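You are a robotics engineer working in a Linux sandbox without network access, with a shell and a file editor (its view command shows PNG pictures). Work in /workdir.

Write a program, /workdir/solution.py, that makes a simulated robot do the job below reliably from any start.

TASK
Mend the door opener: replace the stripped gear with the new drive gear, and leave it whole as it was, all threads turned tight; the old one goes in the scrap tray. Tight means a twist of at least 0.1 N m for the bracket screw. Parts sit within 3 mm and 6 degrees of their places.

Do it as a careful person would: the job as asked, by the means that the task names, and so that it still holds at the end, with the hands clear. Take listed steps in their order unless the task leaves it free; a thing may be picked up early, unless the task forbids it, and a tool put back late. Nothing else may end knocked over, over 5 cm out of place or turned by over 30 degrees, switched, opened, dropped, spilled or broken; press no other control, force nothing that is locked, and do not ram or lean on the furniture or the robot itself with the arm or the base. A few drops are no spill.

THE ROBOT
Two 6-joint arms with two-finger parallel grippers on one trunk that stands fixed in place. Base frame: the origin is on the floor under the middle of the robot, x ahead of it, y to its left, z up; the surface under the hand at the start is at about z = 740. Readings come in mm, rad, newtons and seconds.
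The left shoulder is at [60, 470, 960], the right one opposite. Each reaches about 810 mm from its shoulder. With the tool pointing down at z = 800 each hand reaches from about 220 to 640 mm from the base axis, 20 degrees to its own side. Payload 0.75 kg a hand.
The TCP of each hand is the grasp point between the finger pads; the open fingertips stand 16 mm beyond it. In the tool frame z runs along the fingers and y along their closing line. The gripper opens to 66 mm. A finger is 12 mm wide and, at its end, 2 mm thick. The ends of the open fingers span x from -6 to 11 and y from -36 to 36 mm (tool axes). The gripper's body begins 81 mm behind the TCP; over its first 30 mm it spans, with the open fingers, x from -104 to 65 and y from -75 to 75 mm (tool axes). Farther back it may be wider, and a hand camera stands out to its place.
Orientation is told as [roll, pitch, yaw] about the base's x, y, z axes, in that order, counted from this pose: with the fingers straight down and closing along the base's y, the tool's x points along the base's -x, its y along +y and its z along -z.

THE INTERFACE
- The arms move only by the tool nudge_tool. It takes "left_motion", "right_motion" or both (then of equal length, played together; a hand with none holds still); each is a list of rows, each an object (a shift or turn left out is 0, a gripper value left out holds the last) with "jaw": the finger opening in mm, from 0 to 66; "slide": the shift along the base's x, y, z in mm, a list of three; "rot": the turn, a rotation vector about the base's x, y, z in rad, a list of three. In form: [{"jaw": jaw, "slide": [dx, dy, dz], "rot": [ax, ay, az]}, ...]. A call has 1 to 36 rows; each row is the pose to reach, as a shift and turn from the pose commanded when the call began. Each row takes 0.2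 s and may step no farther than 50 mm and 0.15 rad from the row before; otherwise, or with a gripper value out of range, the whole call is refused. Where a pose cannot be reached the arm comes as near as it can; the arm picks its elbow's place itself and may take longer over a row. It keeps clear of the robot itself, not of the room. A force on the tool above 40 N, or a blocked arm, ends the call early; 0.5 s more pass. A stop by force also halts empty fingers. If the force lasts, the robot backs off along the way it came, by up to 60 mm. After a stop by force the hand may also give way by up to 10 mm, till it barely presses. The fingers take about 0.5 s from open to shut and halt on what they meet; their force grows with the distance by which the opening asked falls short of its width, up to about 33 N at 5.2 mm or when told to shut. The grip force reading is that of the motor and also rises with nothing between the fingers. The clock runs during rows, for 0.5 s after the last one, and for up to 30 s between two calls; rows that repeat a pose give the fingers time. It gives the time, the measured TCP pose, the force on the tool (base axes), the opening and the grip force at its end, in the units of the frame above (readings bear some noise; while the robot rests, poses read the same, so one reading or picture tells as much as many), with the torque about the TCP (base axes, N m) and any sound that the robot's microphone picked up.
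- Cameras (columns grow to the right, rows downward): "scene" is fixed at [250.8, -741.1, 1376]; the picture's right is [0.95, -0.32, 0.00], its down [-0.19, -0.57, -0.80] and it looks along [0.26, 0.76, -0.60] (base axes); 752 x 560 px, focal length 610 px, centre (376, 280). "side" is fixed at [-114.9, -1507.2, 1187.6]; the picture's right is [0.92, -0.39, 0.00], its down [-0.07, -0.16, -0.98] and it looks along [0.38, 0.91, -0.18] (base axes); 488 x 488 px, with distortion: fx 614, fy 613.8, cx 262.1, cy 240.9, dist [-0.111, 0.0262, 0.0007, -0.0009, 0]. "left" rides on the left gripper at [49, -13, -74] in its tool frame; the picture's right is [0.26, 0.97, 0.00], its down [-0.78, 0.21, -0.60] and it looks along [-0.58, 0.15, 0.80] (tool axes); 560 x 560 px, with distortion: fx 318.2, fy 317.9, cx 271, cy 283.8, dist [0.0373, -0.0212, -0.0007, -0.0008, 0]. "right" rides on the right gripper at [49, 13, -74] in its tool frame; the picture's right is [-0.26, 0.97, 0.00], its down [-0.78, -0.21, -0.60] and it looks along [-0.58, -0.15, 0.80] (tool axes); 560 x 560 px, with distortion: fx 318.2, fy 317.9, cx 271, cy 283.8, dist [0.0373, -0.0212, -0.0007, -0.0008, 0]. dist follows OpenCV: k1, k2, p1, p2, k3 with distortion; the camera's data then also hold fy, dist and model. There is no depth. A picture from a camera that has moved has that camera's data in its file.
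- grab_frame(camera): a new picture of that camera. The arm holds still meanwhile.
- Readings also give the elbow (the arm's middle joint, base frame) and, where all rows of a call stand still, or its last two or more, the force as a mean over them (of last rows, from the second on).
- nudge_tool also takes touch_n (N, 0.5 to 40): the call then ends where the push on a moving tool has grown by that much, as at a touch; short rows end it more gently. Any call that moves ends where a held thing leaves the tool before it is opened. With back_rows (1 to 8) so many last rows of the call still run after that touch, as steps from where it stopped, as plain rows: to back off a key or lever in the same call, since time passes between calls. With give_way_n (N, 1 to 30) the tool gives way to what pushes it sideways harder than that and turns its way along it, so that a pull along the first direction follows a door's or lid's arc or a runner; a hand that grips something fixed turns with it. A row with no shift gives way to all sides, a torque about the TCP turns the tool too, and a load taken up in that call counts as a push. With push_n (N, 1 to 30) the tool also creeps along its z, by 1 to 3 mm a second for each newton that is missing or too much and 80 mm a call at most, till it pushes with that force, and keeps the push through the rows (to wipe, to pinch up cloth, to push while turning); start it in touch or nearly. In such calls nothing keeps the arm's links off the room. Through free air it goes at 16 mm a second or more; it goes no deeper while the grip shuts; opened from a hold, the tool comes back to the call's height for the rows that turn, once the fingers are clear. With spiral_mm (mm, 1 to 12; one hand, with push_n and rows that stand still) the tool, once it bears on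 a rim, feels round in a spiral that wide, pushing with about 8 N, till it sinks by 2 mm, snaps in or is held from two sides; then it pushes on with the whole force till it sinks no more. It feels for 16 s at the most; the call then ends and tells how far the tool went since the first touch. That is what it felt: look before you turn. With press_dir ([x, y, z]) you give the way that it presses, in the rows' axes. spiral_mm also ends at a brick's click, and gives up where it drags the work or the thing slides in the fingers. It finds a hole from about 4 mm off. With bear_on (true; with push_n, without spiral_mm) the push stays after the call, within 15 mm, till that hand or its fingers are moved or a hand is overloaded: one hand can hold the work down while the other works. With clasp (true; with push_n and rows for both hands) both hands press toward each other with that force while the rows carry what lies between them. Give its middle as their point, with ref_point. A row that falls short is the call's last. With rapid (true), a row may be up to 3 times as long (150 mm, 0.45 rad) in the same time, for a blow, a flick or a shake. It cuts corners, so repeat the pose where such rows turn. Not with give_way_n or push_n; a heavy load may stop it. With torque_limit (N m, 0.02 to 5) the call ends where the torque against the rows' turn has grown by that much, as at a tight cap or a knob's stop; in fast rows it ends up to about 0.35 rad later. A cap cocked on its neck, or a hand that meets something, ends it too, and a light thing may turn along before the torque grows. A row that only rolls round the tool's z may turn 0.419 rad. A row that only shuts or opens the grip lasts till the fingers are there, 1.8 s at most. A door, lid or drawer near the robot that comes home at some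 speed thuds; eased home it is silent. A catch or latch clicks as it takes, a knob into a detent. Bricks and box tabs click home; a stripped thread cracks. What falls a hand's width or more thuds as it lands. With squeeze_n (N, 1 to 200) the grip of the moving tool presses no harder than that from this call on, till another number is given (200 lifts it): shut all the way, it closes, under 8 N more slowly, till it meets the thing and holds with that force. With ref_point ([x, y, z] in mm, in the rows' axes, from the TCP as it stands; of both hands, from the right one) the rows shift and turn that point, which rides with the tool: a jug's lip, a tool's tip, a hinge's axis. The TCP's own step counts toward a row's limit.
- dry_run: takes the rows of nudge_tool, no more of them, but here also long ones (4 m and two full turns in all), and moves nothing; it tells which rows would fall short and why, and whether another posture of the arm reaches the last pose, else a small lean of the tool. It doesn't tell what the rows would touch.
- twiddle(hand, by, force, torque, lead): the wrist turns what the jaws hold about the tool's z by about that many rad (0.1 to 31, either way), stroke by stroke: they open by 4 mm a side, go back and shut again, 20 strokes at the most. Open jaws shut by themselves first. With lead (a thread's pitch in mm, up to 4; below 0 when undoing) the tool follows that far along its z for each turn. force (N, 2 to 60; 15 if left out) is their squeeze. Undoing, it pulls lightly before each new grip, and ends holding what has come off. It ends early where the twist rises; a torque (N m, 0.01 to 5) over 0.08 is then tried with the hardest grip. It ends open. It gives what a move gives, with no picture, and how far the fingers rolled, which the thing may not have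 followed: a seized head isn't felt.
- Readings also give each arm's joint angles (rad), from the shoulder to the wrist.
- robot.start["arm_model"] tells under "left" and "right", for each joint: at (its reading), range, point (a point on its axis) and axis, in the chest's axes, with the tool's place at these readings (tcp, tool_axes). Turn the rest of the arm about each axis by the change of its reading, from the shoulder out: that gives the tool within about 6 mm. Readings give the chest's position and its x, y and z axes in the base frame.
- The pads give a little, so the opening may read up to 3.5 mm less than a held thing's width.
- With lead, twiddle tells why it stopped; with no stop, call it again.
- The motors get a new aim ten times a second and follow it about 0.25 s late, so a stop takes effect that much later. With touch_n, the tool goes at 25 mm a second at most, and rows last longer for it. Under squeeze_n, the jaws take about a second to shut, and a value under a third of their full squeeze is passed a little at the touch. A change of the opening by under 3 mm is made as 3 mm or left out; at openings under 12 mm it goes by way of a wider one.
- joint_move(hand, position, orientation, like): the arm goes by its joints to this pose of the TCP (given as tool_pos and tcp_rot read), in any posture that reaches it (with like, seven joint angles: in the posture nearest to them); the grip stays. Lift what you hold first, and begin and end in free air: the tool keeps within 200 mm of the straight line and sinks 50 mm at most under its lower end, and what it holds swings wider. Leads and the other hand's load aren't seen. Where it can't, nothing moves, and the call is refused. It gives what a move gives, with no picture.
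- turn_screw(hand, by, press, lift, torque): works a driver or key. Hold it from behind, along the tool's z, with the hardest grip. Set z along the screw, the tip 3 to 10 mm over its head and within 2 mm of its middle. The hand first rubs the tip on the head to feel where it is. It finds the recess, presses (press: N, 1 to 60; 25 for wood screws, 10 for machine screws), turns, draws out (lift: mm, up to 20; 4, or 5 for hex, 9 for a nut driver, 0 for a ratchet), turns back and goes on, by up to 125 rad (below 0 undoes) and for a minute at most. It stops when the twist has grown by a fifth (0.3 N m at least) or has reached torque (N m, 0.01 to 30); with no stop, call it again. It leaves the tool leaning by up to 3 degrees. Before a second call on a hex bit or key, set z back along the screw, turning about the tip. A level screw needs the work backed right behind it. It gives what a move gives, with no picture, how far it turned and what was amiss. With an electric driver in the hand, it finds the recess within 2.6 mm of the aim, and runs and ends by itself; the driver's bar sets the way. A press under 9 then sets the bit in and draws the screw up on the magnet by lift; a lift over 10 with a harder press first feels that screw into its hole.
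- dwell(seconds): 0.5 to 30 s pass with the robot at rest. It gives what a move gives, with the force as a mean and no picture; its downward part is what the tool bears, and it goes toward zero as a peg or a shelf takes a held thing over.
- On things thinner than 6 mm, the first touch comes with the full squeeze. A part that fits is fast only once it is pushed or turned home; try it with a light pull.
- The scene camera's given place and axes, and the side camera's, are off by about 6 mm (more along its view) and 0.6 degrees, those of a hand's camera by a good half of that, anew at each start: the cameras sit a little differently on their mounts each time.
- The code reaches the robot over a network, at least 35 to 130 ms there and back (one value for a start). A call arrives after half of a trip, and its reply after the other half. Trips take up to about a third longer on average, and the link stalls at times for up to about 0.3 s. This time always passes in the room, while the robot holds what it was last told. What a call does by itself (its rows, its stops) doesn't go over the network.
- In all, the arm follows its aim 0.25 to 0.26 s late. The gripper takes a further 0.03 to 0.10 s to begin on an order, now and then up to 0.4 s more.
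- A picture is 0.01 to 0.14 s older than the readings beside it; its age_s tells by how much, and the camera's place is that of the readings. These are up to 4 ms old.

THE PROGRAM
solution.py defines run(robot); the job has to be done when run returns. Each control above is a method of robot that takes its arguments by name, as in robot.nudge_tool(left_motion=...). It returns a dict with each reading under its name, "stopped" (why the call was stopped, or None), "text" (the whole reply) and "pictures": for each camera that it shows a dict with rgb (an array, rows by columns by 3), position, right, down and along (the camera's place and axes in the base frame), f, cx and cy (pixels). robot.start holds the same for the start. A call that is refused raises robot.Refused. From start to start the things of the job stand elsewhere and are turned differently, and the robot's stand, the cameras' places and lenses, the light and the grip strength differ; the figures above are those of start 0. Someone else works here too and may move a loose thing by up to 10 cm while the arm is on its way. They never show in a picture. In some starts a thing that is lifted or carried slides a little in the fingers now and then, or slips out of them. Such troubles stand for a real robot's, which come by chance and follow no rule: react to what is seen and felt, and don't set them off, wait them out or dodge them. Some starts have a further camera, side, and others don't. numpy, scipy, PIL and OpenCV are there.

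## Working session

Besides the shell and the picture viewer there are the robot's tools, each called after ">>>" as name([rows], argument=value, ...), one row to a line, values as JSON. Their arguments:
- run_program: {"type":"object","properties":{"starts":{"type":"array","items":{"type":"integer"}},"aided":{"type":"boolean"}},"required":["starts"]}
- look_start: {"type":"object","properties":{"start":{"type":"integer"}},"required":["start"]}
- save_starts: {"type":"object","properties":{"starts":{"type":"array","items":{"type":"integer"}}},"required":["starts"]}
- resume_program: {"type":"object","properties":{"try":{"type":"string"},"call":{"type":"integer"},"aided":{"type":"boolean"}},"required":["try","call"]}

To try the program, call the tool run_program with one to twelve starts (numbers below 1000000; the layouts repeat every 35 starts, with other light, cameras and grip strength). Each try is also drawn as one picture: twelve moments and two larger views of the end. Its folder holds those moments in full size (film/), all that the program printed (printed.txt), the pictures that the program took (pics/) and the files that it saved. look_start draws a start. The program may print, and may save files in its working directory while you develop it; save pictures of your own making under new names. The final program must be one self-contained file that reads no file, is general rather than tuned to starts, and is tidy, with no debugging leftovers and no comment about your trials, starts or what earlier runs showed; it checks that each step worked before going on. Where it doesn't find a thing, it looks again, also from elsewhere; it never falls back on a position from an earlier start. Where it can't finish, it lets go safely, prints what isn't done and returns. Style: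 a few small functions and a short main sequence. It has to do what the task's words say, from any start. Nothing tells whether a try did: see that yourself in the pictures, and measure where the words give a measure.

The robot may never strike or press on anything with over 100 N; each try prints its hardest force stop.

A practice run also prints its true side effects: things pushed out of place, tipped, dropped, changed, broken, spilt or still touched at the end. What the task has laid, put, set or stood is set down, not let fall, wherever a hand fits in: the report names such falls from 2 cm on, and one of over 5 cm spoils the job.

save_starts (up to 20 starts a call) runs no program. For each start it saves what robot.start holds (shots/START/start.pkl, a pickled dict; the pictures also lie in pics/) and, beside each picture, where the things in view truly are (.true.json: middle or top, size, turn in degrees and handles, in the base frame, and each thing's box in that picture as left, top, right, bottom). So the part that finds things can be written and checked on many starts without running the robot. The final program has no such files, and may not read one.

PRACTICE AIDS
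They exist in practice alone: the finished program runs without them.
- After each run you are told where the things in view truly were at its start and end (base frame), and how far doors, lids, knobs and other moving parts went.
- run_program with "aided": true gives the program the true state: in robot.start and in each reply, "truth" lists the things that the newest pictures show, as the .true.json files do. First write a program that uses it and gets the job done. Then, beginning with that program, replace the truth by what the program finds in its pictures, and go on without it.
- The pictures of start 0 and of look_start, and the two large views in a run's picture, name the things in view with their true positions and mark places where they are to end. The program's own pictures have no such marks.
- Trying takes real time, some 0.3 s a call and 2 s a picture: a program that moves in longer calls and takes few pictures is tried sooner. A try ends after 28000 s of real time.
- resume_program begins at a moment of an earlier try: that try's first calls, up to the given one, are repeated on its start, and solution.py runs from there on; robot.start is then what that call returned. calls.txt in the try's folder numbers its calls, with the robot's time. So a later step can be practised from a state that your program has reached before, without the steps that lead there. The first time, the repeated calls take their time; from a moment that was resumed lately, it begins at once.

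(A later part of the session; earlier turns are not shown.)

```bash
cd /workdir/dev; cat p/a_vision.py p/b_things.py
```

```text
"""Replace the stripped drive gear of the door opener.

Lengths are in mm, angles in rad, poses are 4 x 4 matrices in the base frame.
"""
import copy
import itertools

import cv2
import numpy as np
from numpy.linalg import inv, norm
from scipy.ndimage import maximum_filter1d
from scipy.spatial.transform import Rotation

TABLE = 740
UP = np.array([0., 0, 1])
DOWN = np.diag([-1., 1., -1.])


class Failed(Exception):
    """A step did not work."""


class Missed(Failed):
    """An attempt went wrong in a way that another one may mend."""


class Stuck(Missed):
    """A part does not come off the shaft."""


# ---------------------------------------------------------------- poses

def turn(v):
    return Rotation.from_rotvec(v).as_matrix()


def turn_of(R):
    return Rotation.from_matrix(R).as_rotvec()


def pose(p=(0, 0, 0), R=np.eye(3)):
    T = np.eye(4)
    T[:3, :3], T[:3, 3] = R, p
    return T


def apply(T, P):
    return np.asarray(P, float) @ T[:3, :3].T + T[:3, 3]


def gap_to(A, B):
    """The shift and turn that take pose A to pose B."""
    return np.r_[B[:3, 3] - A[:3, 3], turn_of(B[:3, :3] @ A[:3, :3].T)]


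def moved(T, d):
    return pose(T[:3, 3] + d[:3], turn(d[3:]) @ T[:3, :3])


def about(p, v):
    """The turn v about the point p."""
    return pose(p, turn(v)) @ pose(-p)


def raised(T, dz):
    return pose(UP * dz) @ T


def heading(v):
    return np.arctan2(v[1], v[0])


def lean(T):
    return np.arccos(min(abs(T[2, 2]), 1))


def level(p, yaw=0.):
    return pose(p, turn(UP * yaw))


def flat(T):
    return level(T[:3, 3], heading(T[:, 0]))


def spun(T, yaw):
    """The pose T turned about its own axis to face that way."""
    return T @ level((0, 0, 0), heading(T[:3, :2].T @ [np.cos(yaw), np.sin(yaw), 0]))


def pointing(yaw, tilt=0.):
    """Axes of a hand that points down, tilted toward the heading yaw."""
    return turn(UP * yaw) @ turn([0, -tilt, 0]) @ DOWN


def first(option):
    return option[0]


def spread(*sigma):
    return np.diag(np.square(np.array(sigma, float)))


# ---------------------------------------------------------------- pictures

MAP = np.stack(np.meshgrid(np.arange(150, 800, 2.), np.arange(-700, 700, 2.)), -1)


class View:
    """A picture (red, green, blue, and how far it is from dark grey) with the pose of its camera."""

    def __init__(self, picture, T=None):
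        rgb = np.asarray(picture['rgb'], np.float32)
        self.rgb = np.dstack([rgb, 1.5 * rgb.max(2) - rgb.min(2)])
        self.img = cv2.GaussianBlur(self.rgb, (0, 0), .8)
        self.f = np.array([picture['f'], picture.get('fy', picture['f'])])
        self.c = np.array([picture['cx'], picture['cy']]) - .5
        self.dist = np.array(picture.get('dist', np.zeros(5)), float)
        axes = turn(turn_of(np.array([picture['right'], picture['down'], picture['along']]).T))
        self.T = pose(picture['position'], axes) if T is None else T
        self.hidden = np.zeros(self.rgb.shape[:2], np.uint8)

    def coarser(self, p, grain):
        """This view with pixels of at least grain mm at the point p."""
        size = min(round(len(self.rgb) * norm(p - self.T[:3, 3]) / self.f[0] / grain), len(self.rgb))
        view, k = copy.copy(self), size / len(self.rgb)
        view.rgb, view.hidden = (cv2.resize(a, None, fx=k, fy=k, interpolation=cv2.INTER_AREA)
                                 for a in (self.rgb, self.hidden))
        view.img, view.f, view.c = cv2.GaussianBlur(view.rgb, (0, 0), 1.), self.f * k, (self.c + .5) * k - .5
        return view

    def project(self, P):
        q = (P - self.T[:3, 3]) @ self.T[:3, :3]
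        x, y = np.moveaxis(q[..., :2] / np.maximum(q[..., 2:], 1.), -1, 0)
        k1, k2, p1, p2, _ = self.dist
        r = np.minimum(x * x + y * y, 2.)
        g = 1 + k1 * r + k2 * r * r
        return self.c + self.f * np.stack([x * g + 2 * p1 * x * y + p2 * (r + 2 * x * x),
                                           y * g + 2 * p2 * x * y + p1 * (r + 2 * y * y)], -1)

    def ray(self, u):
        K = np.array([[self.f[0], 0, self.c[0]], [0, self.f[1], self.c[1]], [0, 0, 1]])
        d = self.T[:3, :3] @ np.r_[cv2.undistortPoints(np.array([[u]], float), K, self.dist).ravel(), 1]
        return d / norm(d)

    def colour(self, u):
        m = np.asarray(u, np.float32)
        return cv2.remap(self.img, m[..., 0], m[..., 1], cv2.INTER_LINEAR, borderMode=cv2.BORDER_REPLICATE)

    def shows(self, u):
        h, w = self.hidden.shape
        x, y = np.clip(u[..., 0], 0, w - 1).astype(int), np.clip(u[..., 1], 0, h - 1).astype(int)
        return (x > 2) & (x < w - 3) & (y > 2) & (y < h - 3) & (self.hidden[y, x] == 0)

    def without(self, P):
        """This view with all that lies behind the points P left out."""
        view, hull = copy.copy(self), cv2.convexHull(np.clip(self.project(P), -3000, 3000).astype(np.int32))
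        view.hidden = cv2.polylines(cv2.fillConvexPoly(self.hidden.copy(), hull, 1), [hull], True, 1, 9)
        return view

    def plan(self, z):
        """Red, green and blue on the map's cells at the height z; zero where nothing is seen."""
        u = self.project(np.dstack([MAP, np.full(MAP.shape[:2], z)]))
        return np.moveaxis(self.colour(u)[..., :3] * self.shows(u)[..., None], -1, 0)

    def patches(self, colour, z, size, bridge=6):
        """Level poses of the patches of a colour that measure about size at the height z."""
        mask = cv2.morphologyEx(colour(*self.plan(z)).astype(np.uint8), cv2.MORPH_OPEN, np.ones((3, 3)))
        mask = cv2.morphologyEx(mask, cv2.MORPH_CLOSE, np.ones((bridge // 2, bridge // 2)))
        for contour in cv2.findContours(mask, cv2.RETR_EXTERNAL, cv2.CHAIN_APPROX_SIMPLE)[0]:
            middle, sides, angle = cv2.minAreaRect(MAP[contour[:, 0, 1], contour[:, 0, 0]].astype(np.float32))
            ratio = np.sort(sides) / np.sort(size)
            if ratio.min() > .55 and ratio.max() < 1.9:
                yield level([*middle, z], np.radians(angle + 90 * (sides[0] > sides[1])))


def red(r, g, b):
    return r > 2.1 * g + 5


def blue(r, g, b):
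    return b > 1.25 * r + 8


def cream(r, g, b):
    return (g > .7 * r) & (b * r < .9 * g * g) & (r > 80)


def yellow(r, g, b):
    return cream(r, g, b) & (b * r < .66 * g * g)


def brown(r, g, b):
    return (r > 1.15 * g) & (r < 1.9 * g) & (g > 1.1 * b) & (r > 35)


def white(r, g, b):
    return (b > .55 * r) & (b > 1.7 * np.median(b[brown(r, g, b)]))


def steel(r, g, b):
    return (r < .7 * b * np.median((r / (b + 1))[brown(r, g, b)])) & (b < 1.6 * r)


def grey(r, g, b):
    return steel(r, g, b) & ~white(r, g, b)


# ---------------------------------------------------------------- outlines
# One row for each sample of an edge: point, tangent, outward direction, the colour that the inside
# has more of, and the height of the wall below the edge.

BLUE, RED, WOOD, PALE = np.array([[-1, 0, 1, 0], [1, -1, 0, 0], [.8, .4, -.7, 0], [.7, .5, -.4, 0]])
WHITE, LIGHT, DARK, STEEL = np.array([[0, .3, .7, 0], [.33, .33, .33, 0], [0, 0, 0, -1], [-1, 0, 1, -.3]])


def line(a, b, out, cue, wall=0., step=5.):
    a, b = np.array(a, float), np.array(b, float)
    n = max(2, int(norm(b - a) / step))
    return np.hstack([a + np.outer((np.arange(n) + .5) / n, b - a),
                      np.tile(np.r_[(b - a) / norm(b - a), out, cue, wall], (n, 1))])


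def ring(r, z, cue, wall=0., n=24, at=(0, 0)):
    a = np.arange(n) * 2 * np.pi / n
    out = np.stack([np.cos(a), np.sin(a), 0 * a], 1)
    return np.hstack([out * r + [*at, z], np.cross(UP, out), out, np.tile(np.r_[cue, wall], (n, 1))])


def turned(*profile):
    """Points on a round body, from pairs of radius and height."""
    return np.vstack([ring(r, z, LIGHT, n=12)[:, :3] for r, z in profile])


def oblong(x, y, z, cue, wall=0., corner=0., step=5.):
    sides = [((s * x, corner - y, z), (s * x, y - corner, z), (s, 0, 0)) for s in (-1, 1)]
    ends = [((corner - x, s * y, z), (x - corner, s * y, z), (0, s, 0)) for s in (-1, 1)]
    return np.vstack([line(*edge, cue, wall, step) for edge in sides + ends])


def toothed(root, tip, count, z, cue, wall):
    a = (np.arange(count)[:, None] + [-.375, -.15, .15, .375]).ravel() * 2 * np.pi / count
    P = np.c_[np.c_[np.cos(a), np.sin(a)] * np.tile([root, tip, tip, root], count)[:, None], np.full(len(a), z)]
    return np.vstack([line(p, q, np.cross(q - p, UP) / norm(q - p), cue, wall) for p, q in zip(P, np.roll(P, -1, 0))])


def placed(E, T):
    return np.hstack([apply(T, E[:, :3]), E[:, 3:6] @ T[:3, :3].T, E[:, 6:9] @ T[:3, :3].T, E[:, 9:]])


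def lay(view, E, T):
    """The points of the outline E that bound it in this view, their pixels and outward normals."""
    P = E[:, :3].copy()
    P[:, 2] -= E[:, 13] * (np.sum((apply(inv(T), view.T[:3, 3]) - P) * E[:, 6:9], 1) > 0)
    u, along, out = (view.project(apply(T, P + d)) for d in (0, E[:, 3:6] * .1, E[:, 6:9] * .1))
    n = (along - u)[:, ::-1] * [1, -1]
    return P, u, n * (np.sign(np.sum(n * (out - u), 1)) / (norm(n, axis=1) + 1e-9))[:, None]


def match(view, E, u, n, reach, least):
    """How far along its normal each sample meets a fitting edge, and how clear that is."""
    d = np.arange(-reach - 2, reach + 2.01, .5)
    probe = u[:, None] + d[:, None] * n[:, None]
    side = (n[:, ::-1] * [1, -1])[:, None]
    c = sum(np.einsum('ndk,nk->nd', view.colour(probe + k * side), E[:, 9:13]) for k in (-1.5, 0, 1.5)) / 3
    s = (c[:, :-6] - c[:, 6:]) * view.shows(probe[:, 3:-3])
    a, b, c, d = s[:, :-2], s[:, 1:-1], s[:, 2:], d[4:-4]
    peak = (b >= a) & (b >= c) & (a > 0) & (c > 0) & (b > least)
    best = np.arange(len(s)), np.argmax(peak * b * np.exp(-.35 * (d / reach) ** 2), 1)
    a, b, c = a[best], b[best], c[best]
    return d[best[1]] + .25 * (a - c) / np.minimum(a - 2 * b + c, -1e-6), peak[best] * np.minimum(b / (3 * least), 1)


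def fit(view, E, expected, pivot, doubt, guess=None, reaches=(10, 7, 5, 3, 2, 2), least=7):
    """Fit an outline's pose to a view. Gives the pose, the share that matches, and the doubt left."""
    T = expected if guess is None else guess
    local, prior = apply(inv(expected), pivot), inv(doubt)
    for reach in reaches:
        P, u, n = lay(view, E, T)
        seen = view.shows(u)
        if seen.sum() < max(6, .15 * len(E)):
            return expected, 0., doubt
        P, u, n = P[seen], u[seen], n[seen]
        off, w = match(view, E[seen], u, n, reach, least)
        goal = u + off[:, None] * n
        for scale in (reach / 2, reach / 3, reach / 4):
            X, c = apply(T, P), apply(T, local)
            u = view.project(X)
            r = np.sum((goal - u) * n, 1)
            g = np.stack([np.sum((view.project(X + e * .1) - u) * n, 1) * 10 for e in np.eye(3)], 1)
            J, W = np.hstack([g, np.cross(X - c, g)]), .5 * w / (1 + (r / max(scale, .6)) ** 2) ** 2
            H = J.T @ (J * W[:, None]) + prior
            d = np.linalg.solve(H, J.T @ (W * r) - prior @ np.r_[c - pivot, gap_to(expected, T)[3:]])
            T = pose(d[:3]) @ about(c, d[3:]) @ T
    return T, np.average((w > 0) & (abs(r) < 1.2), weights=1 / (((n @ n.T) ** 8).sum(1) + 10)), inv(H)


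def sweep(view, E, T, span, step=3, count=3):
    """The likeliest poses among those that T gives when it is swung about the camera."""
    _, u, n = lay(view, E, T)
    seen = view.shows(u)
    if seen.sum() < 6:
        return [T]
    g = np.arange(-span, span + 1, step)
    shifts = np.stack(np.meshgrid(g, g), -1).reshape(-1, 1, 2)
    at = u + shifts
    s = np.einsum('snk,nk->sn', view.colour(at - 4 * n) - view.colour(at + 4 * n), E[:, 9:13])
    score = (np.clip(s, -15, 40) * view.shows(at) / (((n @ n.T) ** 8 * seen).sum(1) + 10)).sum(1)
    middle, eye, poses = u[seen].mean(0), view.T[:3, 3], []
    for _ in range(count):
        best = shifts[np.argmax(score), 0]
        score[norm(shifts[:, 0] - best, axis=1) < 9] = -np.inf
        poses.append(about(eye, np.cross(view.ray(middle), view.ray(middle + best))) @ T)
    return poses


def best_fit(fits):
    return max(fits, key=lambda f: f[1], default=(None, 0.))


# ---------------------------------------------------------------- the things
# Each frame has its origin in the middle of the thing's underside; the opener's lies under its shaft.

PLATE = np.vstack([
    line((-60.3, -90, 18), (-60.3, 200, 18), (-1, 0, 0), BLUE, 2),
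    line((-60, -90.1, 18), (105, -90.1, 18), (0, -1, 0), BLUE, 2, 4),
    line((-60, 200.9, 18), (105, 200.9, 18), (0, 1, 0), BLUE, 2, 4),
    line((105.1, -90, 48.7), (105.1, 120, 48.7), (1, 0, 0), BLUE),
    line((-75.5, -105, 13), (-75.5, 216, 13), (-1, 0, 0), WOOD, 0, 6),
    line((-75, -105.4, 13), (119, -105.4, 13), (0, -1, 0), WOOD, 0, 6),
    line((-75, 216.3, 13), (119, 216.3, 13), (0, 1, 0), WOOD, 0, 6)])
BRACKET = oblong(20, 72, 3.5, BLUE, 3.5, step=2)
BRACKET = BRACKET[abs(BRACKET[:, 1]) > 43]
POSTS = np.vstack([ring(3, 71, -LIGHT, n=12, at=(0, y)) for y in (-58, 58)])
SCREWS = {'left': (0, 58, 77.5), 'right': (0, -58, 77.5)}
HEAD = ring(5.4, 0, -BLUE, n=16)
FITTINGS = np.vstack([ring(13, 85, -BLUE), *(placed(HEAD, pose(p)) for p in SCREWS.values())])
HOLE = ring(4.5, 0, -LIGHT, n=16)
PINCH = np.array([2., 0, 10])
HOLSTER = pose((0, -60, 5))


class Thing:
    """What a thing looks like, how it is held, and where it is."""
    grain, bridge, turns, phases, sure, shown, play = .1, 6, 2, (0,), .6, .5, .14
    detail, standoff, ends_alike, other_edges, other_colours = None, 15, False, (), ()
    T, held, misses, searches, fell, askew = None, None, 0, 0, False, False

    def __init__(self, name, size, edges, colour, mark, **more):
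        self.name, self.edges, self.colour, self.mark = name, edges, colour, np.array(mark)
        x, y, z = np.array(size) / [2, 2, 1]
        self.patch, self.height, self.boxes, self.round = size[:2], z, [(-x, -y, 0, x, y, z)], x == y
        corners = list(itertools.product((-x, x), (-y, y), (0, z)))
        self.hull = turned((x, 0), (x, z / 2), (x / 2, z)) if self.round else corners
        self.bulk = np.array([(a * x, b * y, 0) for a in (-1, 0, 1) for b in (-1, -.5, 0, .5, 1)
                              if not self.round or a * a + b * b < 1.3])
        self.__dict__.update(more)

    def fit(self, view, T, shift, tilt, reaches=(10, 7, 5, 3, 2, 2), axes=np.eye(3), height=0):
        """The pose near T that fits best, and how well. Shift and tilt are the doubts along and about the axes."""
        edges, grain = self.detail if self.detail and max(shift) < 5 else (self.edges, self.grain)
        view, axes = view.coarser(T[:3, 3], grain), np.kron(np.eye(2), axes)
        doubt = axes @ spread(*shift, *tilt, .1) @ axes.T
        found, good, _ = best_fit(fit(view, E, T @ level((0, 0, 0), phase), apply(T, UP * height), doubt, None, reaches)
                                  for E in (edges, *self.other_edges) for phase in self.phases)
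        if self.round:
            found = found @ level((0, 0, 0), -heading((inv(T) @ found)[:, 0]))
        return found, good * min(1, view.shows(lay(view, edges, found)[1]).mean() / self.shown)

    def guesses(self, view, z):
        """Poses at the height z that the patches of the thing's colour suggest."""
        for patch in itertools.chain(*(view.patches(colour, z + self.mark[2], self.patch, self.bridge)
                                       for colour in (self.colour, *self.other_colours))):
            for yaw in np.linspace(0, 2 * np.pi, 1 if self.round else self.turns, endpoint=False):
                T = patch @ level((0, 0, 0), yaw) @ pose(-self.mark)
                yield T if self.round else level(sweep(view, self.edges, T, 21, count=1)[0][:3, 3], heading(T[:, 0]))

    def search(self, view, z=TABLE, near=None, radius=np.inf):
        """The best fit of the thing, upright at the height z."""
        guesses = [T for T in self.guesses(view, z) if near is None or norm((T - near)[:2, 3]) < radius]
        if near is not None:
            guesses = [T for T in guesses if self.round or T[:2, 0] @ near[:2, 0] > 0]
            guesses += [pose((x, y, 0)) @ near for x, y in ((0, 0), (18, 18), (18, -18), (-18, 18), (-18, -18))]
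        fits = [self.fit(view, T, (20, 20, 6), (.02, .02)) for T in guesses]
        if fits and self.ends_alike:
            fits.append(self.fit(view, best_fit(fits)[0] @ level((0, 0, 0), np.pi), (20, 20, 6), (.02, .02)))
        return best_fit(fits)

    def aslant(self, view, near):
        """The best fit of the thing, tilted any way, about the level pose near."""
        tilts = [np.zeros(3), *.4 * ring(1, 0, LIGHT, n=8)[:, :3]]
        T, _ = best_fit(self.fit(view, near @ pose(R=turn(tilt)), (8, 8, 12), (.15, .15)) for tilt in tilts)
        return self.fit(view, T, (4, 4, 8), (.15, .15))

    def grips(self):
        """Poses of the hand in the frame of the thing: tilted more and more about the closing line."""
        ways = [(0, 1)] if self.round else [(side * np.pi / 2, sign) for side in (-1, 1) for sign in (-1, 1)]
        return [pose(UP * max(self.pinch, 4 if self.fell else -9), pointing(yaw, sign * tilt)) @ pose(-PINCH)
                for yaw, sign in ways for tilt in np.arange(0, .75 if self.round else .36, .07)]


def make_things():
    bore = ring(6.3, 30, -LIGHT, n=12)
    gear = dict(mark=(0, 0, 12), grain=1.5, seat=34, pinch=22, width=28.4,
                detail=(np.vstack([bore, ring(28.2, 13.5, -LIGHT, n=32)]), .6))
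    holes = [ring(3.2, 70, -LIGHT, n=8, at=(0, y)) for y in (5, 55)]
    return dict(
        opener=Thing('opener', (40, 144, 0), np.vstack([PLATE, placed(BRACKET, pose(UP * 72))]), blue, (0, 0, 77),
                     bridge=70, sure=.5,
                     boxes=[(-76, -106, 0, 119, 217, 20), (98, -90, 0, 108, 200, 50), (0, 85, 0, 90, 200, 92),
                            (-55, 95, 0, -5, 195, 55), (-22, -72, 0, 22, 72, 82), (-25, -25, 0, 25, 25, 119)]),
        cap=Thing('shaft cap', (25, 25, 17), ring(11.45, 17, RED, 17), red, (0, 0, 12),
                  grain=.5, seat=102, pinch=11, width=22.4),
        sprocket=Thing('sprocket', (48, 48, 17), toothed(20, 25.7, 12, 4, DARK, 4), grey, (0, 0, 3),
                       other_edges=[toothed(20, 25.7, 12, 4, STEEL, 4)], other_colours=[steel],
                       grain=.6, phases=(0, .13, .26, .39), seat=85, pinch=11.5, width=22.4),
        bracket=Thing('bracket', (40, 144, 14), BRACKET, blue, (0, 0, 5),
                      grain=.4, bridge=30, play=.02, seat=72, pinch=-1, width=39.8,
                      detail=(np.vstack([BRACKET, ring(12.9, 12.3, -BLUE, n=48)]), .4)),
        old=Thing('stripped gear', (71, 71, 30), ring(34, 13, WOOD, 13, 48), cream, **gear),
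        new=Thing('new gear', (71, 71, 30), np.vstack([bore, ring(34, 13, WHITE, 13, 48)]), white, **gear),
        tray=Thing('scrap tray', (110, 130, 28), oblong(55, 65, 28, RED, 28, 14), red, (0, 0, 20), grain=1.5, turns=1,
                   shown=.4, standoff=130),
        block=Thing('screwdriver block', (70, 162, 70), np.vstack([oblong(35, 81, 70, PALE, 0, 3), *holes]), yellow,
                    (0, -60, 197), patch=(34, 34), turns=24, grain=1, sure=.7, shown=.9, ends_alike=True),
        driver=Thing('screwdriver', (44, 44, 207), None, yellow, (0, 0, 195), width=24, play=.1, patch=(207, 44),
                     bulk=np.outer(np.arange(0, 200, 20), UP), hull=turned((10, 97), (16, 110), (16, 135))))
```

```bash
cd /workdir/dev; cat p/c_arm.py
```

```text
# ---------------------------------------------------------------- the arms

TIPS = np.array([3.5, 0, 16])
FINGERS = np.array([(2, 28, 8, 9), (2, -28, 8, 9), (2, 0, 8, 9), (0, 38, -30, 22), (0, -38, -30, 22)], float)
BODY = np.array([(0, 50, -85, 28), (0, -50, -85, 28), (47, 0, -84, 25), (-80, 0, -105, 28), (-45, 0, -110, 28),
                 (0, 0, -135, 45), (0, 0, -195, 42)], float)


def finger_outline(gap):
    parts = []
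    for s in (-1, 1):
        near, far = np.array([8.9, s * (gap / 2 + 1.3), 16]), np.array([-1.2, s * gap / 2, 16])
        back, flank = np.array([-14.7, s * 4.1, -40]), np.array([4., s * 9.05, -20])
        parts += [line(far + [1, 0, 0], far + [9, 0, 0], (0, -s, 0), -LIGHT, 0, .5),
                  line(far + .05 * back, far + .9 * back, (0, -s, 0), -LIGHT, 0, 2.5),
                  line(near + .1 * flank, near + .8 * flank, (1, 0, .5), -LIGHT, 0, 1.6)]
    return np.vstack(parts)


def finger_bulk(gap, side):
    corners = np.array([(-1.2, 0, 16), (8.9, 0, 16), (8.9, 1.5, 16), (-27, 7, -55), (17, 7, -55), (18, 24, -30),
                        (-20, 40, -45)])
    return (corners + [0, gap / 2, 0]) * [1, side, 1]


class Arm:
    """An arm's model, that model's errors as learnt from pictures, and the arm's moves."""
    JOINTS = [0, 1, 3, 4, 5, 6]
    FRICTION = np.array([.003, .015, .003, .002, .002, .002])
    SLACK = np.array([0, 0, .35, .4, .8, 0])  # the share of a joint's lag that it makes up once the arm moves
    REACH, LOWEST = 592, 1.2

    def __init__(self, bench, name):
        self.bench, self.name, self.side = bench, name, 1 if name == 'left' else -1
        model, chest = bench.now['arm_model'][name], np.array(bench.now['chest position'])
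        self.zero, axes, points = (np.array(model[key])[self.JOINTS] for key in ('at', 'axis', 'point'))
        self.axes, self.points = axes / norm(axes, axis=1)[:, None], points + chest
        self.rest = pose(model['tcp'] + chest, turn(turn_of(np.transpose(model['tool_axes']))))
        self.shoulder = self.points[1]
        self.picture = bench.now['pictures'][name]
        self.mount = inv(self.reading()) @ View(self.picture).T
        self.bias, self.doubt = np.zeros(9), spread(.02, .04, .04, .06, .05, .02, 10, 10, 4)
        self.sag, self.seen_at = np.array([0, .018, .006, 0, 0, 0]), self.joints()
        self.aim, self.load = None, None
        self.home = pose((300, 400 * self.side, 1060), pointing(0))

    def get(self, key):
        return np.array(self.bench.now[f'{self.name}_{key}'])

    def joints(self):
        return self.get('joint angles')[self.JOINTS]

    def wrist(self):
        return self.joints()[5] * np.sign(self.axes[5] @ self.rest[:3, 2])

    def reading(self):
        return pose(self.get('tool_pos'), Rotation.from_euler('xyz', self.get('tcp_rot')).as_matrix() @ DOWN)

    def forward(self, q):
        """The model's tool pose and Jacobian at the joint angles q."""
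        T, axes, points = np.eye(4), [], []
        for axis, point, R in zip(self.axes, self.points, turn(self.axes * (q - self.zero)[:, None])):
            axes.append(T[:3, :3] @ axis)
            points.append(apply(T, point))
            T = T @ pose(point - R @ point, R)
        T = T @ self.rest
        return T, np.vstack([np.cross(axes, T[:3, 3] - points).T, np.transpose(axes)])

    def reading_at(self, q):
        return self.forward(q)[0] @ inv(self.forward(self.joints())[0]) @ self.reading()

    @staticmethod
    def without(J, joint, gap):
        """The turns of the other joints that close the gap; the tool's lean gives way."""
        weight = np.array([1, 1, 1, 30, 30, 30.])
        return np.linalg.lstsq(np.delete(J, joint, 1) * weight[:, None], gap * weight, rcond=None)[0]

    def joints_at(self, reading, q):
        T = reading @ inv(self.reading()) @ self.forward(self.joints())[0]
        for _ in range(60):
            now, J = self.forward(q)
            d = np.linalg.solve(J, gap_to(now, T))
            if q[2] + d[2] < .1:
                d = np.insert(self.without(J, 2, gap_to(now, T) - J[:, 2] * (.1 - q[2])), 2, .1 - q[2])
            q = q + d / max(1., abs(d).max() / .3)
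            if abs(d).max() < 1e-5:
                break
        return q

    def true(self, q=None):
        """Where the tool really is at the joint readings q."""
        return pose(self.bias[6:]) @ self.reading_at((self.joints() if q is None else q) + self.bias[:6])

    def solve(self, T, q, shoulder=None):
        """Joint readings near q for the true pose T, if need be with the shoulder's angle given."""
        q = self.joints_at(pose(-self.bias[6:]) @ T, q + self.bias[:6]) - self.bias[:6]
        if shoulder is not None or q[1] > self.LOWEST:
            q[1] = shoulder or self.LOWEST
            for _ in range(4):
                q += np.insert(self.without(self.forward(q + self.bias[:6])[1], 1, gap_to(self.true(q), T)), 1, 0)
        return q

    # seeing

    def calibrate(self, least):
        """Correct the camera's mount from the outline of the fingers."""
        view, E = View(self.bench.picture(self.name), self.mount), finger_outline(self.get('finger_gap'))
        doubt = spread(5, 5, 5, .005, .005, .005)
        T, good, _ = best_fit(fit(view, E, np.eye(4), PINCH, doubt, pose(p), (7, 5, 3, 2, 2), 4)
                              for p in itertools.product(range(-10, 11, 4), repeat=3))
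        say('calibrate', self.name, T[:3, 3], good)  #D
        if good > least:
            self.mount = inv(T) @ self.mount
        return good > least

    def masked(self, tool, load):
        """The last picture as a view from this pose of the tool, less what the fingers and the load hide."""
        view = View(self.picture, tool @ self.mount)
        for side in (-1, 1):
            view = view.without(apply(tool, finger_bulk(self.get('finger_gap'), side)))
        return view.without(apply(tool @ load.held, load.hull)) if load else view

    def view(self, of_load=False):
        """A new picture. Where it shows the opener, that corrects the arm's model."""
        self.picture, where = self.bench.picture(self.name), self.bench.opener.T
        view = self.masked(self.true(), self.load)
        blur = np.inf if where is None else self.locate(view, self.bench.landmarks(), where)
        view = self.masked(self.true(), None if of_load else self.load)
        view.located, view.sharp = blur < np.inf, blur < 1.2
        self.bench.note(self, view)  #D
        return view

    def locate(self, view, E, where):
        """Correct the model from the outline E, known to stand at where. Gives the doubt left about the hand."""
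        q, tool = self.joints(), self.true()
        drift = .0005 + abs(q - self.seen_at)[[0, 1, 2, 2, 2, 5]] * [.012, .012, .012, .012, .012, .0024]
        doubt = self.doubt + spread(*drift, .2, .2, .2)
        H = np.hstack([self.forward(q + self.bias[:6])[1], np.eye(6)[:, :3]])
        S = H @ doubt @ H.T + spread(.1, .1, .1, .001, .001, .001)
        guesses = sweep(view, E, where, 60, 3, 4) if np.trace(S[:3, :3]) > 16 else []
        T, good, left = best_fit(fit(view, E, where, tool[:3, 3], S, guess) for guess in guesses + [where])
        target, gain = where @ inv(T) @ tool, doubt @ H.T @ inv(S)
        say('  locate', self.name, gap_to(tool, target)[:3], np.degrees(gap_to(tool, target)[3:]), good, np.sqrt(np.diag(left))[:3])  #D
        if good < min(.42 + norm(gap_to(tool, target) * np.repeat([.015, 8], 3)), .75):
            return np.inf
        for _ in range(3):
            self.bias = self.bias + gain @ gap_to(self.true(), target)
        self.doubt, self.seen_at = doubt - gain @ (S - left) @ gain.T, q
        return np.sqrt(np.diag(left)[:2].max())

    # planning

    def stretch(self, T):
        """From the shoulder to the wrist."""
        return T[:3, 3] - 200 * T[:3, 2] - self.shoulder

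    def elbow(self, T):
        """From the shoulder to the elbow."""
        v = self.stretch(T)
        rise = UP - v * v[2] / (v @ v)
        return v / 2 + rise / norm(rise) * np.sqrt(max(303 ** 2 - v @ v / 4, 0))

    def crook(self, T):
        """How far the hand is bent in from the forearm's line. A straight wrist is hard to steer."""
        v = self.stretch(T)
        return ((v - self.elbow(T)) / 303 - T[:3, 2])[:2] @ v[:2] / norm(v[:2])

    def twist(self, T):
        """The hand's yaw, counted from the arm's own heading."""
        return heading(turn(-UP * heading(self.stretch(T))) @ np.cross(T[:3, 1], UP))

    def between(self, A, B, shares):
        """Poses on the straight way from A to B, turning the way that the wrist can."""
        yaw = UP * (self.twist(B) - self.twist(A) + heading(self.stretch(B)) - heading(self.stretch(A)))
        rest = turn_of(turn(-yaw) @ B[:3, :3] @ A[:3, :3].T)
        return [pose(A[:3, 3] * (1 - s) + B[:3, 3] * s, turn(yaw * s) @ turn(rest * s) @ A[:3, :3]) for s in shares]

    def within_reach(self, T, spare=12):
        v = self.stretch(T)
        excess = 1 - np.sqrt((self.REACH - spare) ** 2 - v[2] ** 2) / norm(v[:2])
        return pose(-max(excess, 0) * v * [1, 1, 0]) @ T

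    def clearance(self, T, whole=True):
        """How far the forearm and the hand stay from all things; if whole, also the fingers and their load."""
        balls = np.vstack([BODY, FINGERS]) if whole else BODY
        if whole and self.load:
            margin = np.full(len(self.load.bulk), self.load.askew * max(self.load.patch) / 4)
            balls = np.vstack([balls, np.c_[apply(self.load.held, self.load.bulk), margin]])
        P = np.vstack([apply(T, balls[:, :3]), self.shoulder + np.linspace(self.stretch(T), self.elbow(T), 7)])
        return (self.bench.distance(P, self.load) - np.r_[balls[:, 3], np.full(7, 32)]).min()

    def room(self, T, whole=True):
        return min(self.clearance(T, whole), 3 * (self.REACH - norm(self.stretch(T))), norm(T[:2, 3]) - 215)

    def over(self, T, least=30):
        """The lowest pose above T from which the hand can move sideways."""
        return next((raised(T, h) for h in range(least, 220, 5) if self.clearance(raised(T, h)) > 10), raised(T, least))

    def route(self, A, B):
        """The lowest clear way from A to B. It may be as tight as an end is, but only close to that end."""
        def lift(T):
            enough = min(15, *(room - 1 + .25 * norm((T - P)[:2, 3]) for P, room in ends))
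            heights = np.arange(0, max(1120 - T[2, 3], 1), 8)
            return next((h for h in heights if self.clearance(self.within_reach(raised(T, h))) > enough), heights[-1])

        ends, d = [(T, self.clearance(T)) for T in (A, B)], gap_to(A, self.between(A, B, [.5])[0])
        poses = self.between(A, B, np.linspace(0, 1, 3 + int(norm(d[:3]) / 7 + norm(d[3:]) / .08)))
        lifts, corners = maximum_filter1d([lift(T) for T in poses], 3), [0]
        while corners[-1] < len(poses) - 1:
            rises = lifts[corners[-1] + 1:] - lifts[corners[-1]]
            corners.append(len(poses) - 1 - np.argmax((rises / np.arange(1, len(rises) + 1))[::-1]))
        say('  route', self.name, A[:3, 3].round(), [raised(poses[k], lifts[k])[:3, 3].round() for k in corners if lifts[k]], B[:3, 3].round())  #D
        return [self.within_reach(raised(poses[k], lifts[k])) for k in corners if lifts[k]] + [B]

    # moving

    def sync(self):
        """Command the pose that the arm is in, so that the commanded pose is known."""
        self.aim = self.reading_at(self.joints() - self.sag)
        self.bench.call('joint_move', hand=self.name, position=self.aim[:3, 3].tolist(),
                        orientation=Rotation.from_matrix(self.aim[:3, :3] @ DOWN).as_euler('xyz').tolist(),
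                        like=np.insert(self.joints(), 2, 0).tolist())

    def send(self, steps, jaw=None, **options):
        """Play shifts and turns from the commanded pose. Tells whether they ran to their end."""
        grip = {} if jaw is None else {'jaw': jaw}
        rows = [dict(slide=d[:3].tolist(), rot=d[3:].tolist(), **grip) for d in steps]
        reply = self.bench.call('nudge_tool', **{self.name + '_motion': rows}, **options)
        stopped = reply['stopped'] or 'out of reach' in reply['text']
        self.aim = moved(self.aim, steps[-1])
        if stopped:
            say('STOPPED', stopped, self.true()[:3, 3], self.get('finger_gap'))  #D
            self.sync()
        return not stopped

    def go(self, T, step=25., stiff=False, free=True, bear=0.):
        """Move straight to the true pose T, leading each joint by its sag and friction, and the shoulder by bear."""
        start, now = self.joints(), self.true()
        half = self.between(now, T, [.5])[0]
        bend = abs(self.solve(T, start)[2] - start[2])
        n = 1 + int(max(norm(gap_to(now, T)[:3]) / step, norm(gap_to(now, half)[3:]) / .055, bend / .06))
        shares = np.r_[.5, 1:n, n - .3, n - .08, n] / n if n > 1 else [1]
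        aims, q, way = [], start, np.zeros(6)
        for P in self.between(now, T, shares):
            last, q = q, self.solve(P, q, start[1] if stiff else None)
            way = np.clip(way + (q - last) / .004, -1, 1)
            aims.append(self.reading_at(q - self.sag + self.FRICTION * way + [0, bear, 0, 0, 0, 0]))
        if not self.follow(aims + aims[-1:]):
            return False
        if free:
            off = self.joints() - self.joints_at(self.aim, self.joints())
            slid = (abs(way) == 1) & ((self.joints() - start) * way > .005)
            stuck = np.clip(self.sag, off - self.FRICTION, off + self.FRICTION)
            seen = np.where(slid, off + self.FRICTION * way, stuck)
            self.sag = self.sag + .3 * (seen - self.sag)
        return True

    def follow(self, aims):
        d = gap_to(self.aim, aims[0])
        n = int(max(norm(d[:3]) / 45, norm(d[3:]) / .14)) + 1
        aims = [moved(self.aim, d * k / n) for k in range(1, n)] + aims
        return all(self.send([gap_to(self.aim, A) for A in aims[k:k + 24]]) for k in range(0, len(aims), 24))

    def settle(self, T, tolerance=1., tries=3):
        for _ in range(tries):
            d = gap_to(self.true(), T)
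            if norm(d[:3] * [1, 1, .6]) > tolerance or norm(d[3:]) > .025:
                self.go(T, stiff=abs(self.solve(T, self.joints())[1] - self.joints()[1]) < .015)

    def travel(self, T):
        """Go to T round all that is known to stand in the way. The other arm makes room first."""
        for arm in self.bench.arms:
            if arm is not self and arm.true()[1, 3] * arm.side < 350:
                arm.travel_alone(arm.home)
        self.bench.working = self
        self.travel_alone(T)

    def travel_alone(self, T):
        for stop in self.route(self.true(), T):
            if not self.go(stop, 25 if self.load else 35):
                raise Missed(f'the {self.name} arm was stopped on its way')

    def roll(self, angle, sink=0):
        """Bear down by sink and turn the hand, while the wrist keeps the fingertips in place."""
        steps, wrist = [], apply(self.aim, (0, 0, -200))
        for a in np.linspace(0, angle, int(abs(angle) / .4) + 2):
            T = self.aim @ level((0, 0, 0), a)
            swing = np.cross(apply(T, TIPS) - wrist, apply(self.aim, TIPS) - wrist) / 216 ** 2
            steps.append(gap_to(self.aim, raised(about(wrist, swing) @ T, -sink)))
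        self.send(steps)

    def jaw(self, gap, rows=2, **options):
        return self.send([np.zeros(6)] * rows, gap, **options)

    def holds(self):
        return self.get('finger_gap') > self.load.width - 6

    def check_grip(self):
        if not self.holds():
            raise Missed(f'the {self.load.name} is not in the hand')

    def land(self, point, goal, clear, depth, tolerance=.5):
        """Sink by the shoulder alone while the wrist steers a point of the hand over the goal.

        The point stays clear above the goal until it is centred; then it is led to that depth below it.
        An early touch ends the move.
        """
        for left in range(20, -1, -1):
            q, tool, step = self.joints(), self.true(), np.zeros(6)
            J, aim = self.forward(q + self.bias[:6])[1], self.joints_at(self.aim, q)
            J = J[:3] + np.cross(J[3:].T, tool[:3, :3] @ point).T
            miss = goal - apply(tool, point) + np.r_[J[:2] @ (self.SLACK * (q - aim - self.sag)), 0]
            say('    land', -miss)  #D
            centred = bool(not left or norm(miss[:2]) < tolerance and -miss[2] < clear + 1.5)
            step[1] = (miss[2] - depth if centred else np.clip(miss[2] + clear, -4, 0)) / J[2, 1]
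            step[3:5] = np.linalg.solve(J[:2, 3:5], miss[:2] - .7 * J[:2, 1] * step[1] if centred else .8 * miss[:2])
            self.follow([self.reading_at(aim + step * share) for share in (.25, .5, .75) * centred + (1, 1, 1)])
            if self.load:
                self.check_grip()
            if centred or self.get('ft_force')[2] > 16:
                say('    landed', apply(self.true(), point) - goal, self.get('ft_force'), 20 - left)  #D
                return

    def rock(self, width):
        y = self.true()[:3, 1]
        self.send([np.r_[width * (np.cross(y, UP) * np.sin(a) + .4 * y * np.sin(2 * a)),
                         self.load.play * (UP * np.sin(2 * a) + .3 * y * np.sin(3 * a))]
                   for a in np.linspace(0, 2 * np.pi, 17)[1:]])

    def ease(self, T, way, rocks=6):
        """Go up (way 1) or down to T in short steps, and rock the load where it binds. Tells whether it got there."""
        stalls, left = 0, way * (T - self.true())[2, 3]
        while left > 4.5 and stalls <= rocks and self.holds():
            self.go(raised(T, -way * max(left - 14, -3)), 5, free=False)
            say('   ease', gap_to(T, self.true())[:3], self.get('ft_force'))  #D
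            if way * (T - self.true())[2, 3] > max(left - 4, 4.5):
                stalls += 1
                if stalls <= rocks:
                    self.rock(2 + .7 * stalls)
                    say('    rock', gap_to(T, self.true())[:3], self.get('ft_force'))  #D
            left = way * (T - self.true())[2, 3]
        self.check_grip()
        return left < 4.5

    def seek(self, T):
        """Push the load lightly down to T, feeling round for the way where it bears on a rim. Gives the way left."""
        stalls, left = 0, np.inf
        while left > 4.5 and stalls < 3 and self.get('finger_gap') > self.load.width - 2.5:
            self.bench.call('nudge_tool', **{self.name + '_motion': [{}, {}]}, push_n=6, spiral_mm=5,
                            press_dir=[0, 0, -1])
            say('   seek', gap_to(T, self.true())[:3], self.get('ft_force'), str(self.bench.now['stopped'])[29:90], self.bench.now.get('heard'))  #D
            self.sync()
            self.check_grip()
            left, was = (self.true() - T)[2, 3], left
            stalls += left > was - 4
        return left

    def press(self, T, force):
        """Push down in small steps until the tool bears that force, something snaps home, or it is well below T."""
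        for _ in range(force):
            if self.get('ft_force')[2] > force or 'snap' in self.bench.heard or (T - self.true())[2, 3] > 4:
                break
            self.send([np.r_[-3 * UP, 0, 0, 0]])
```

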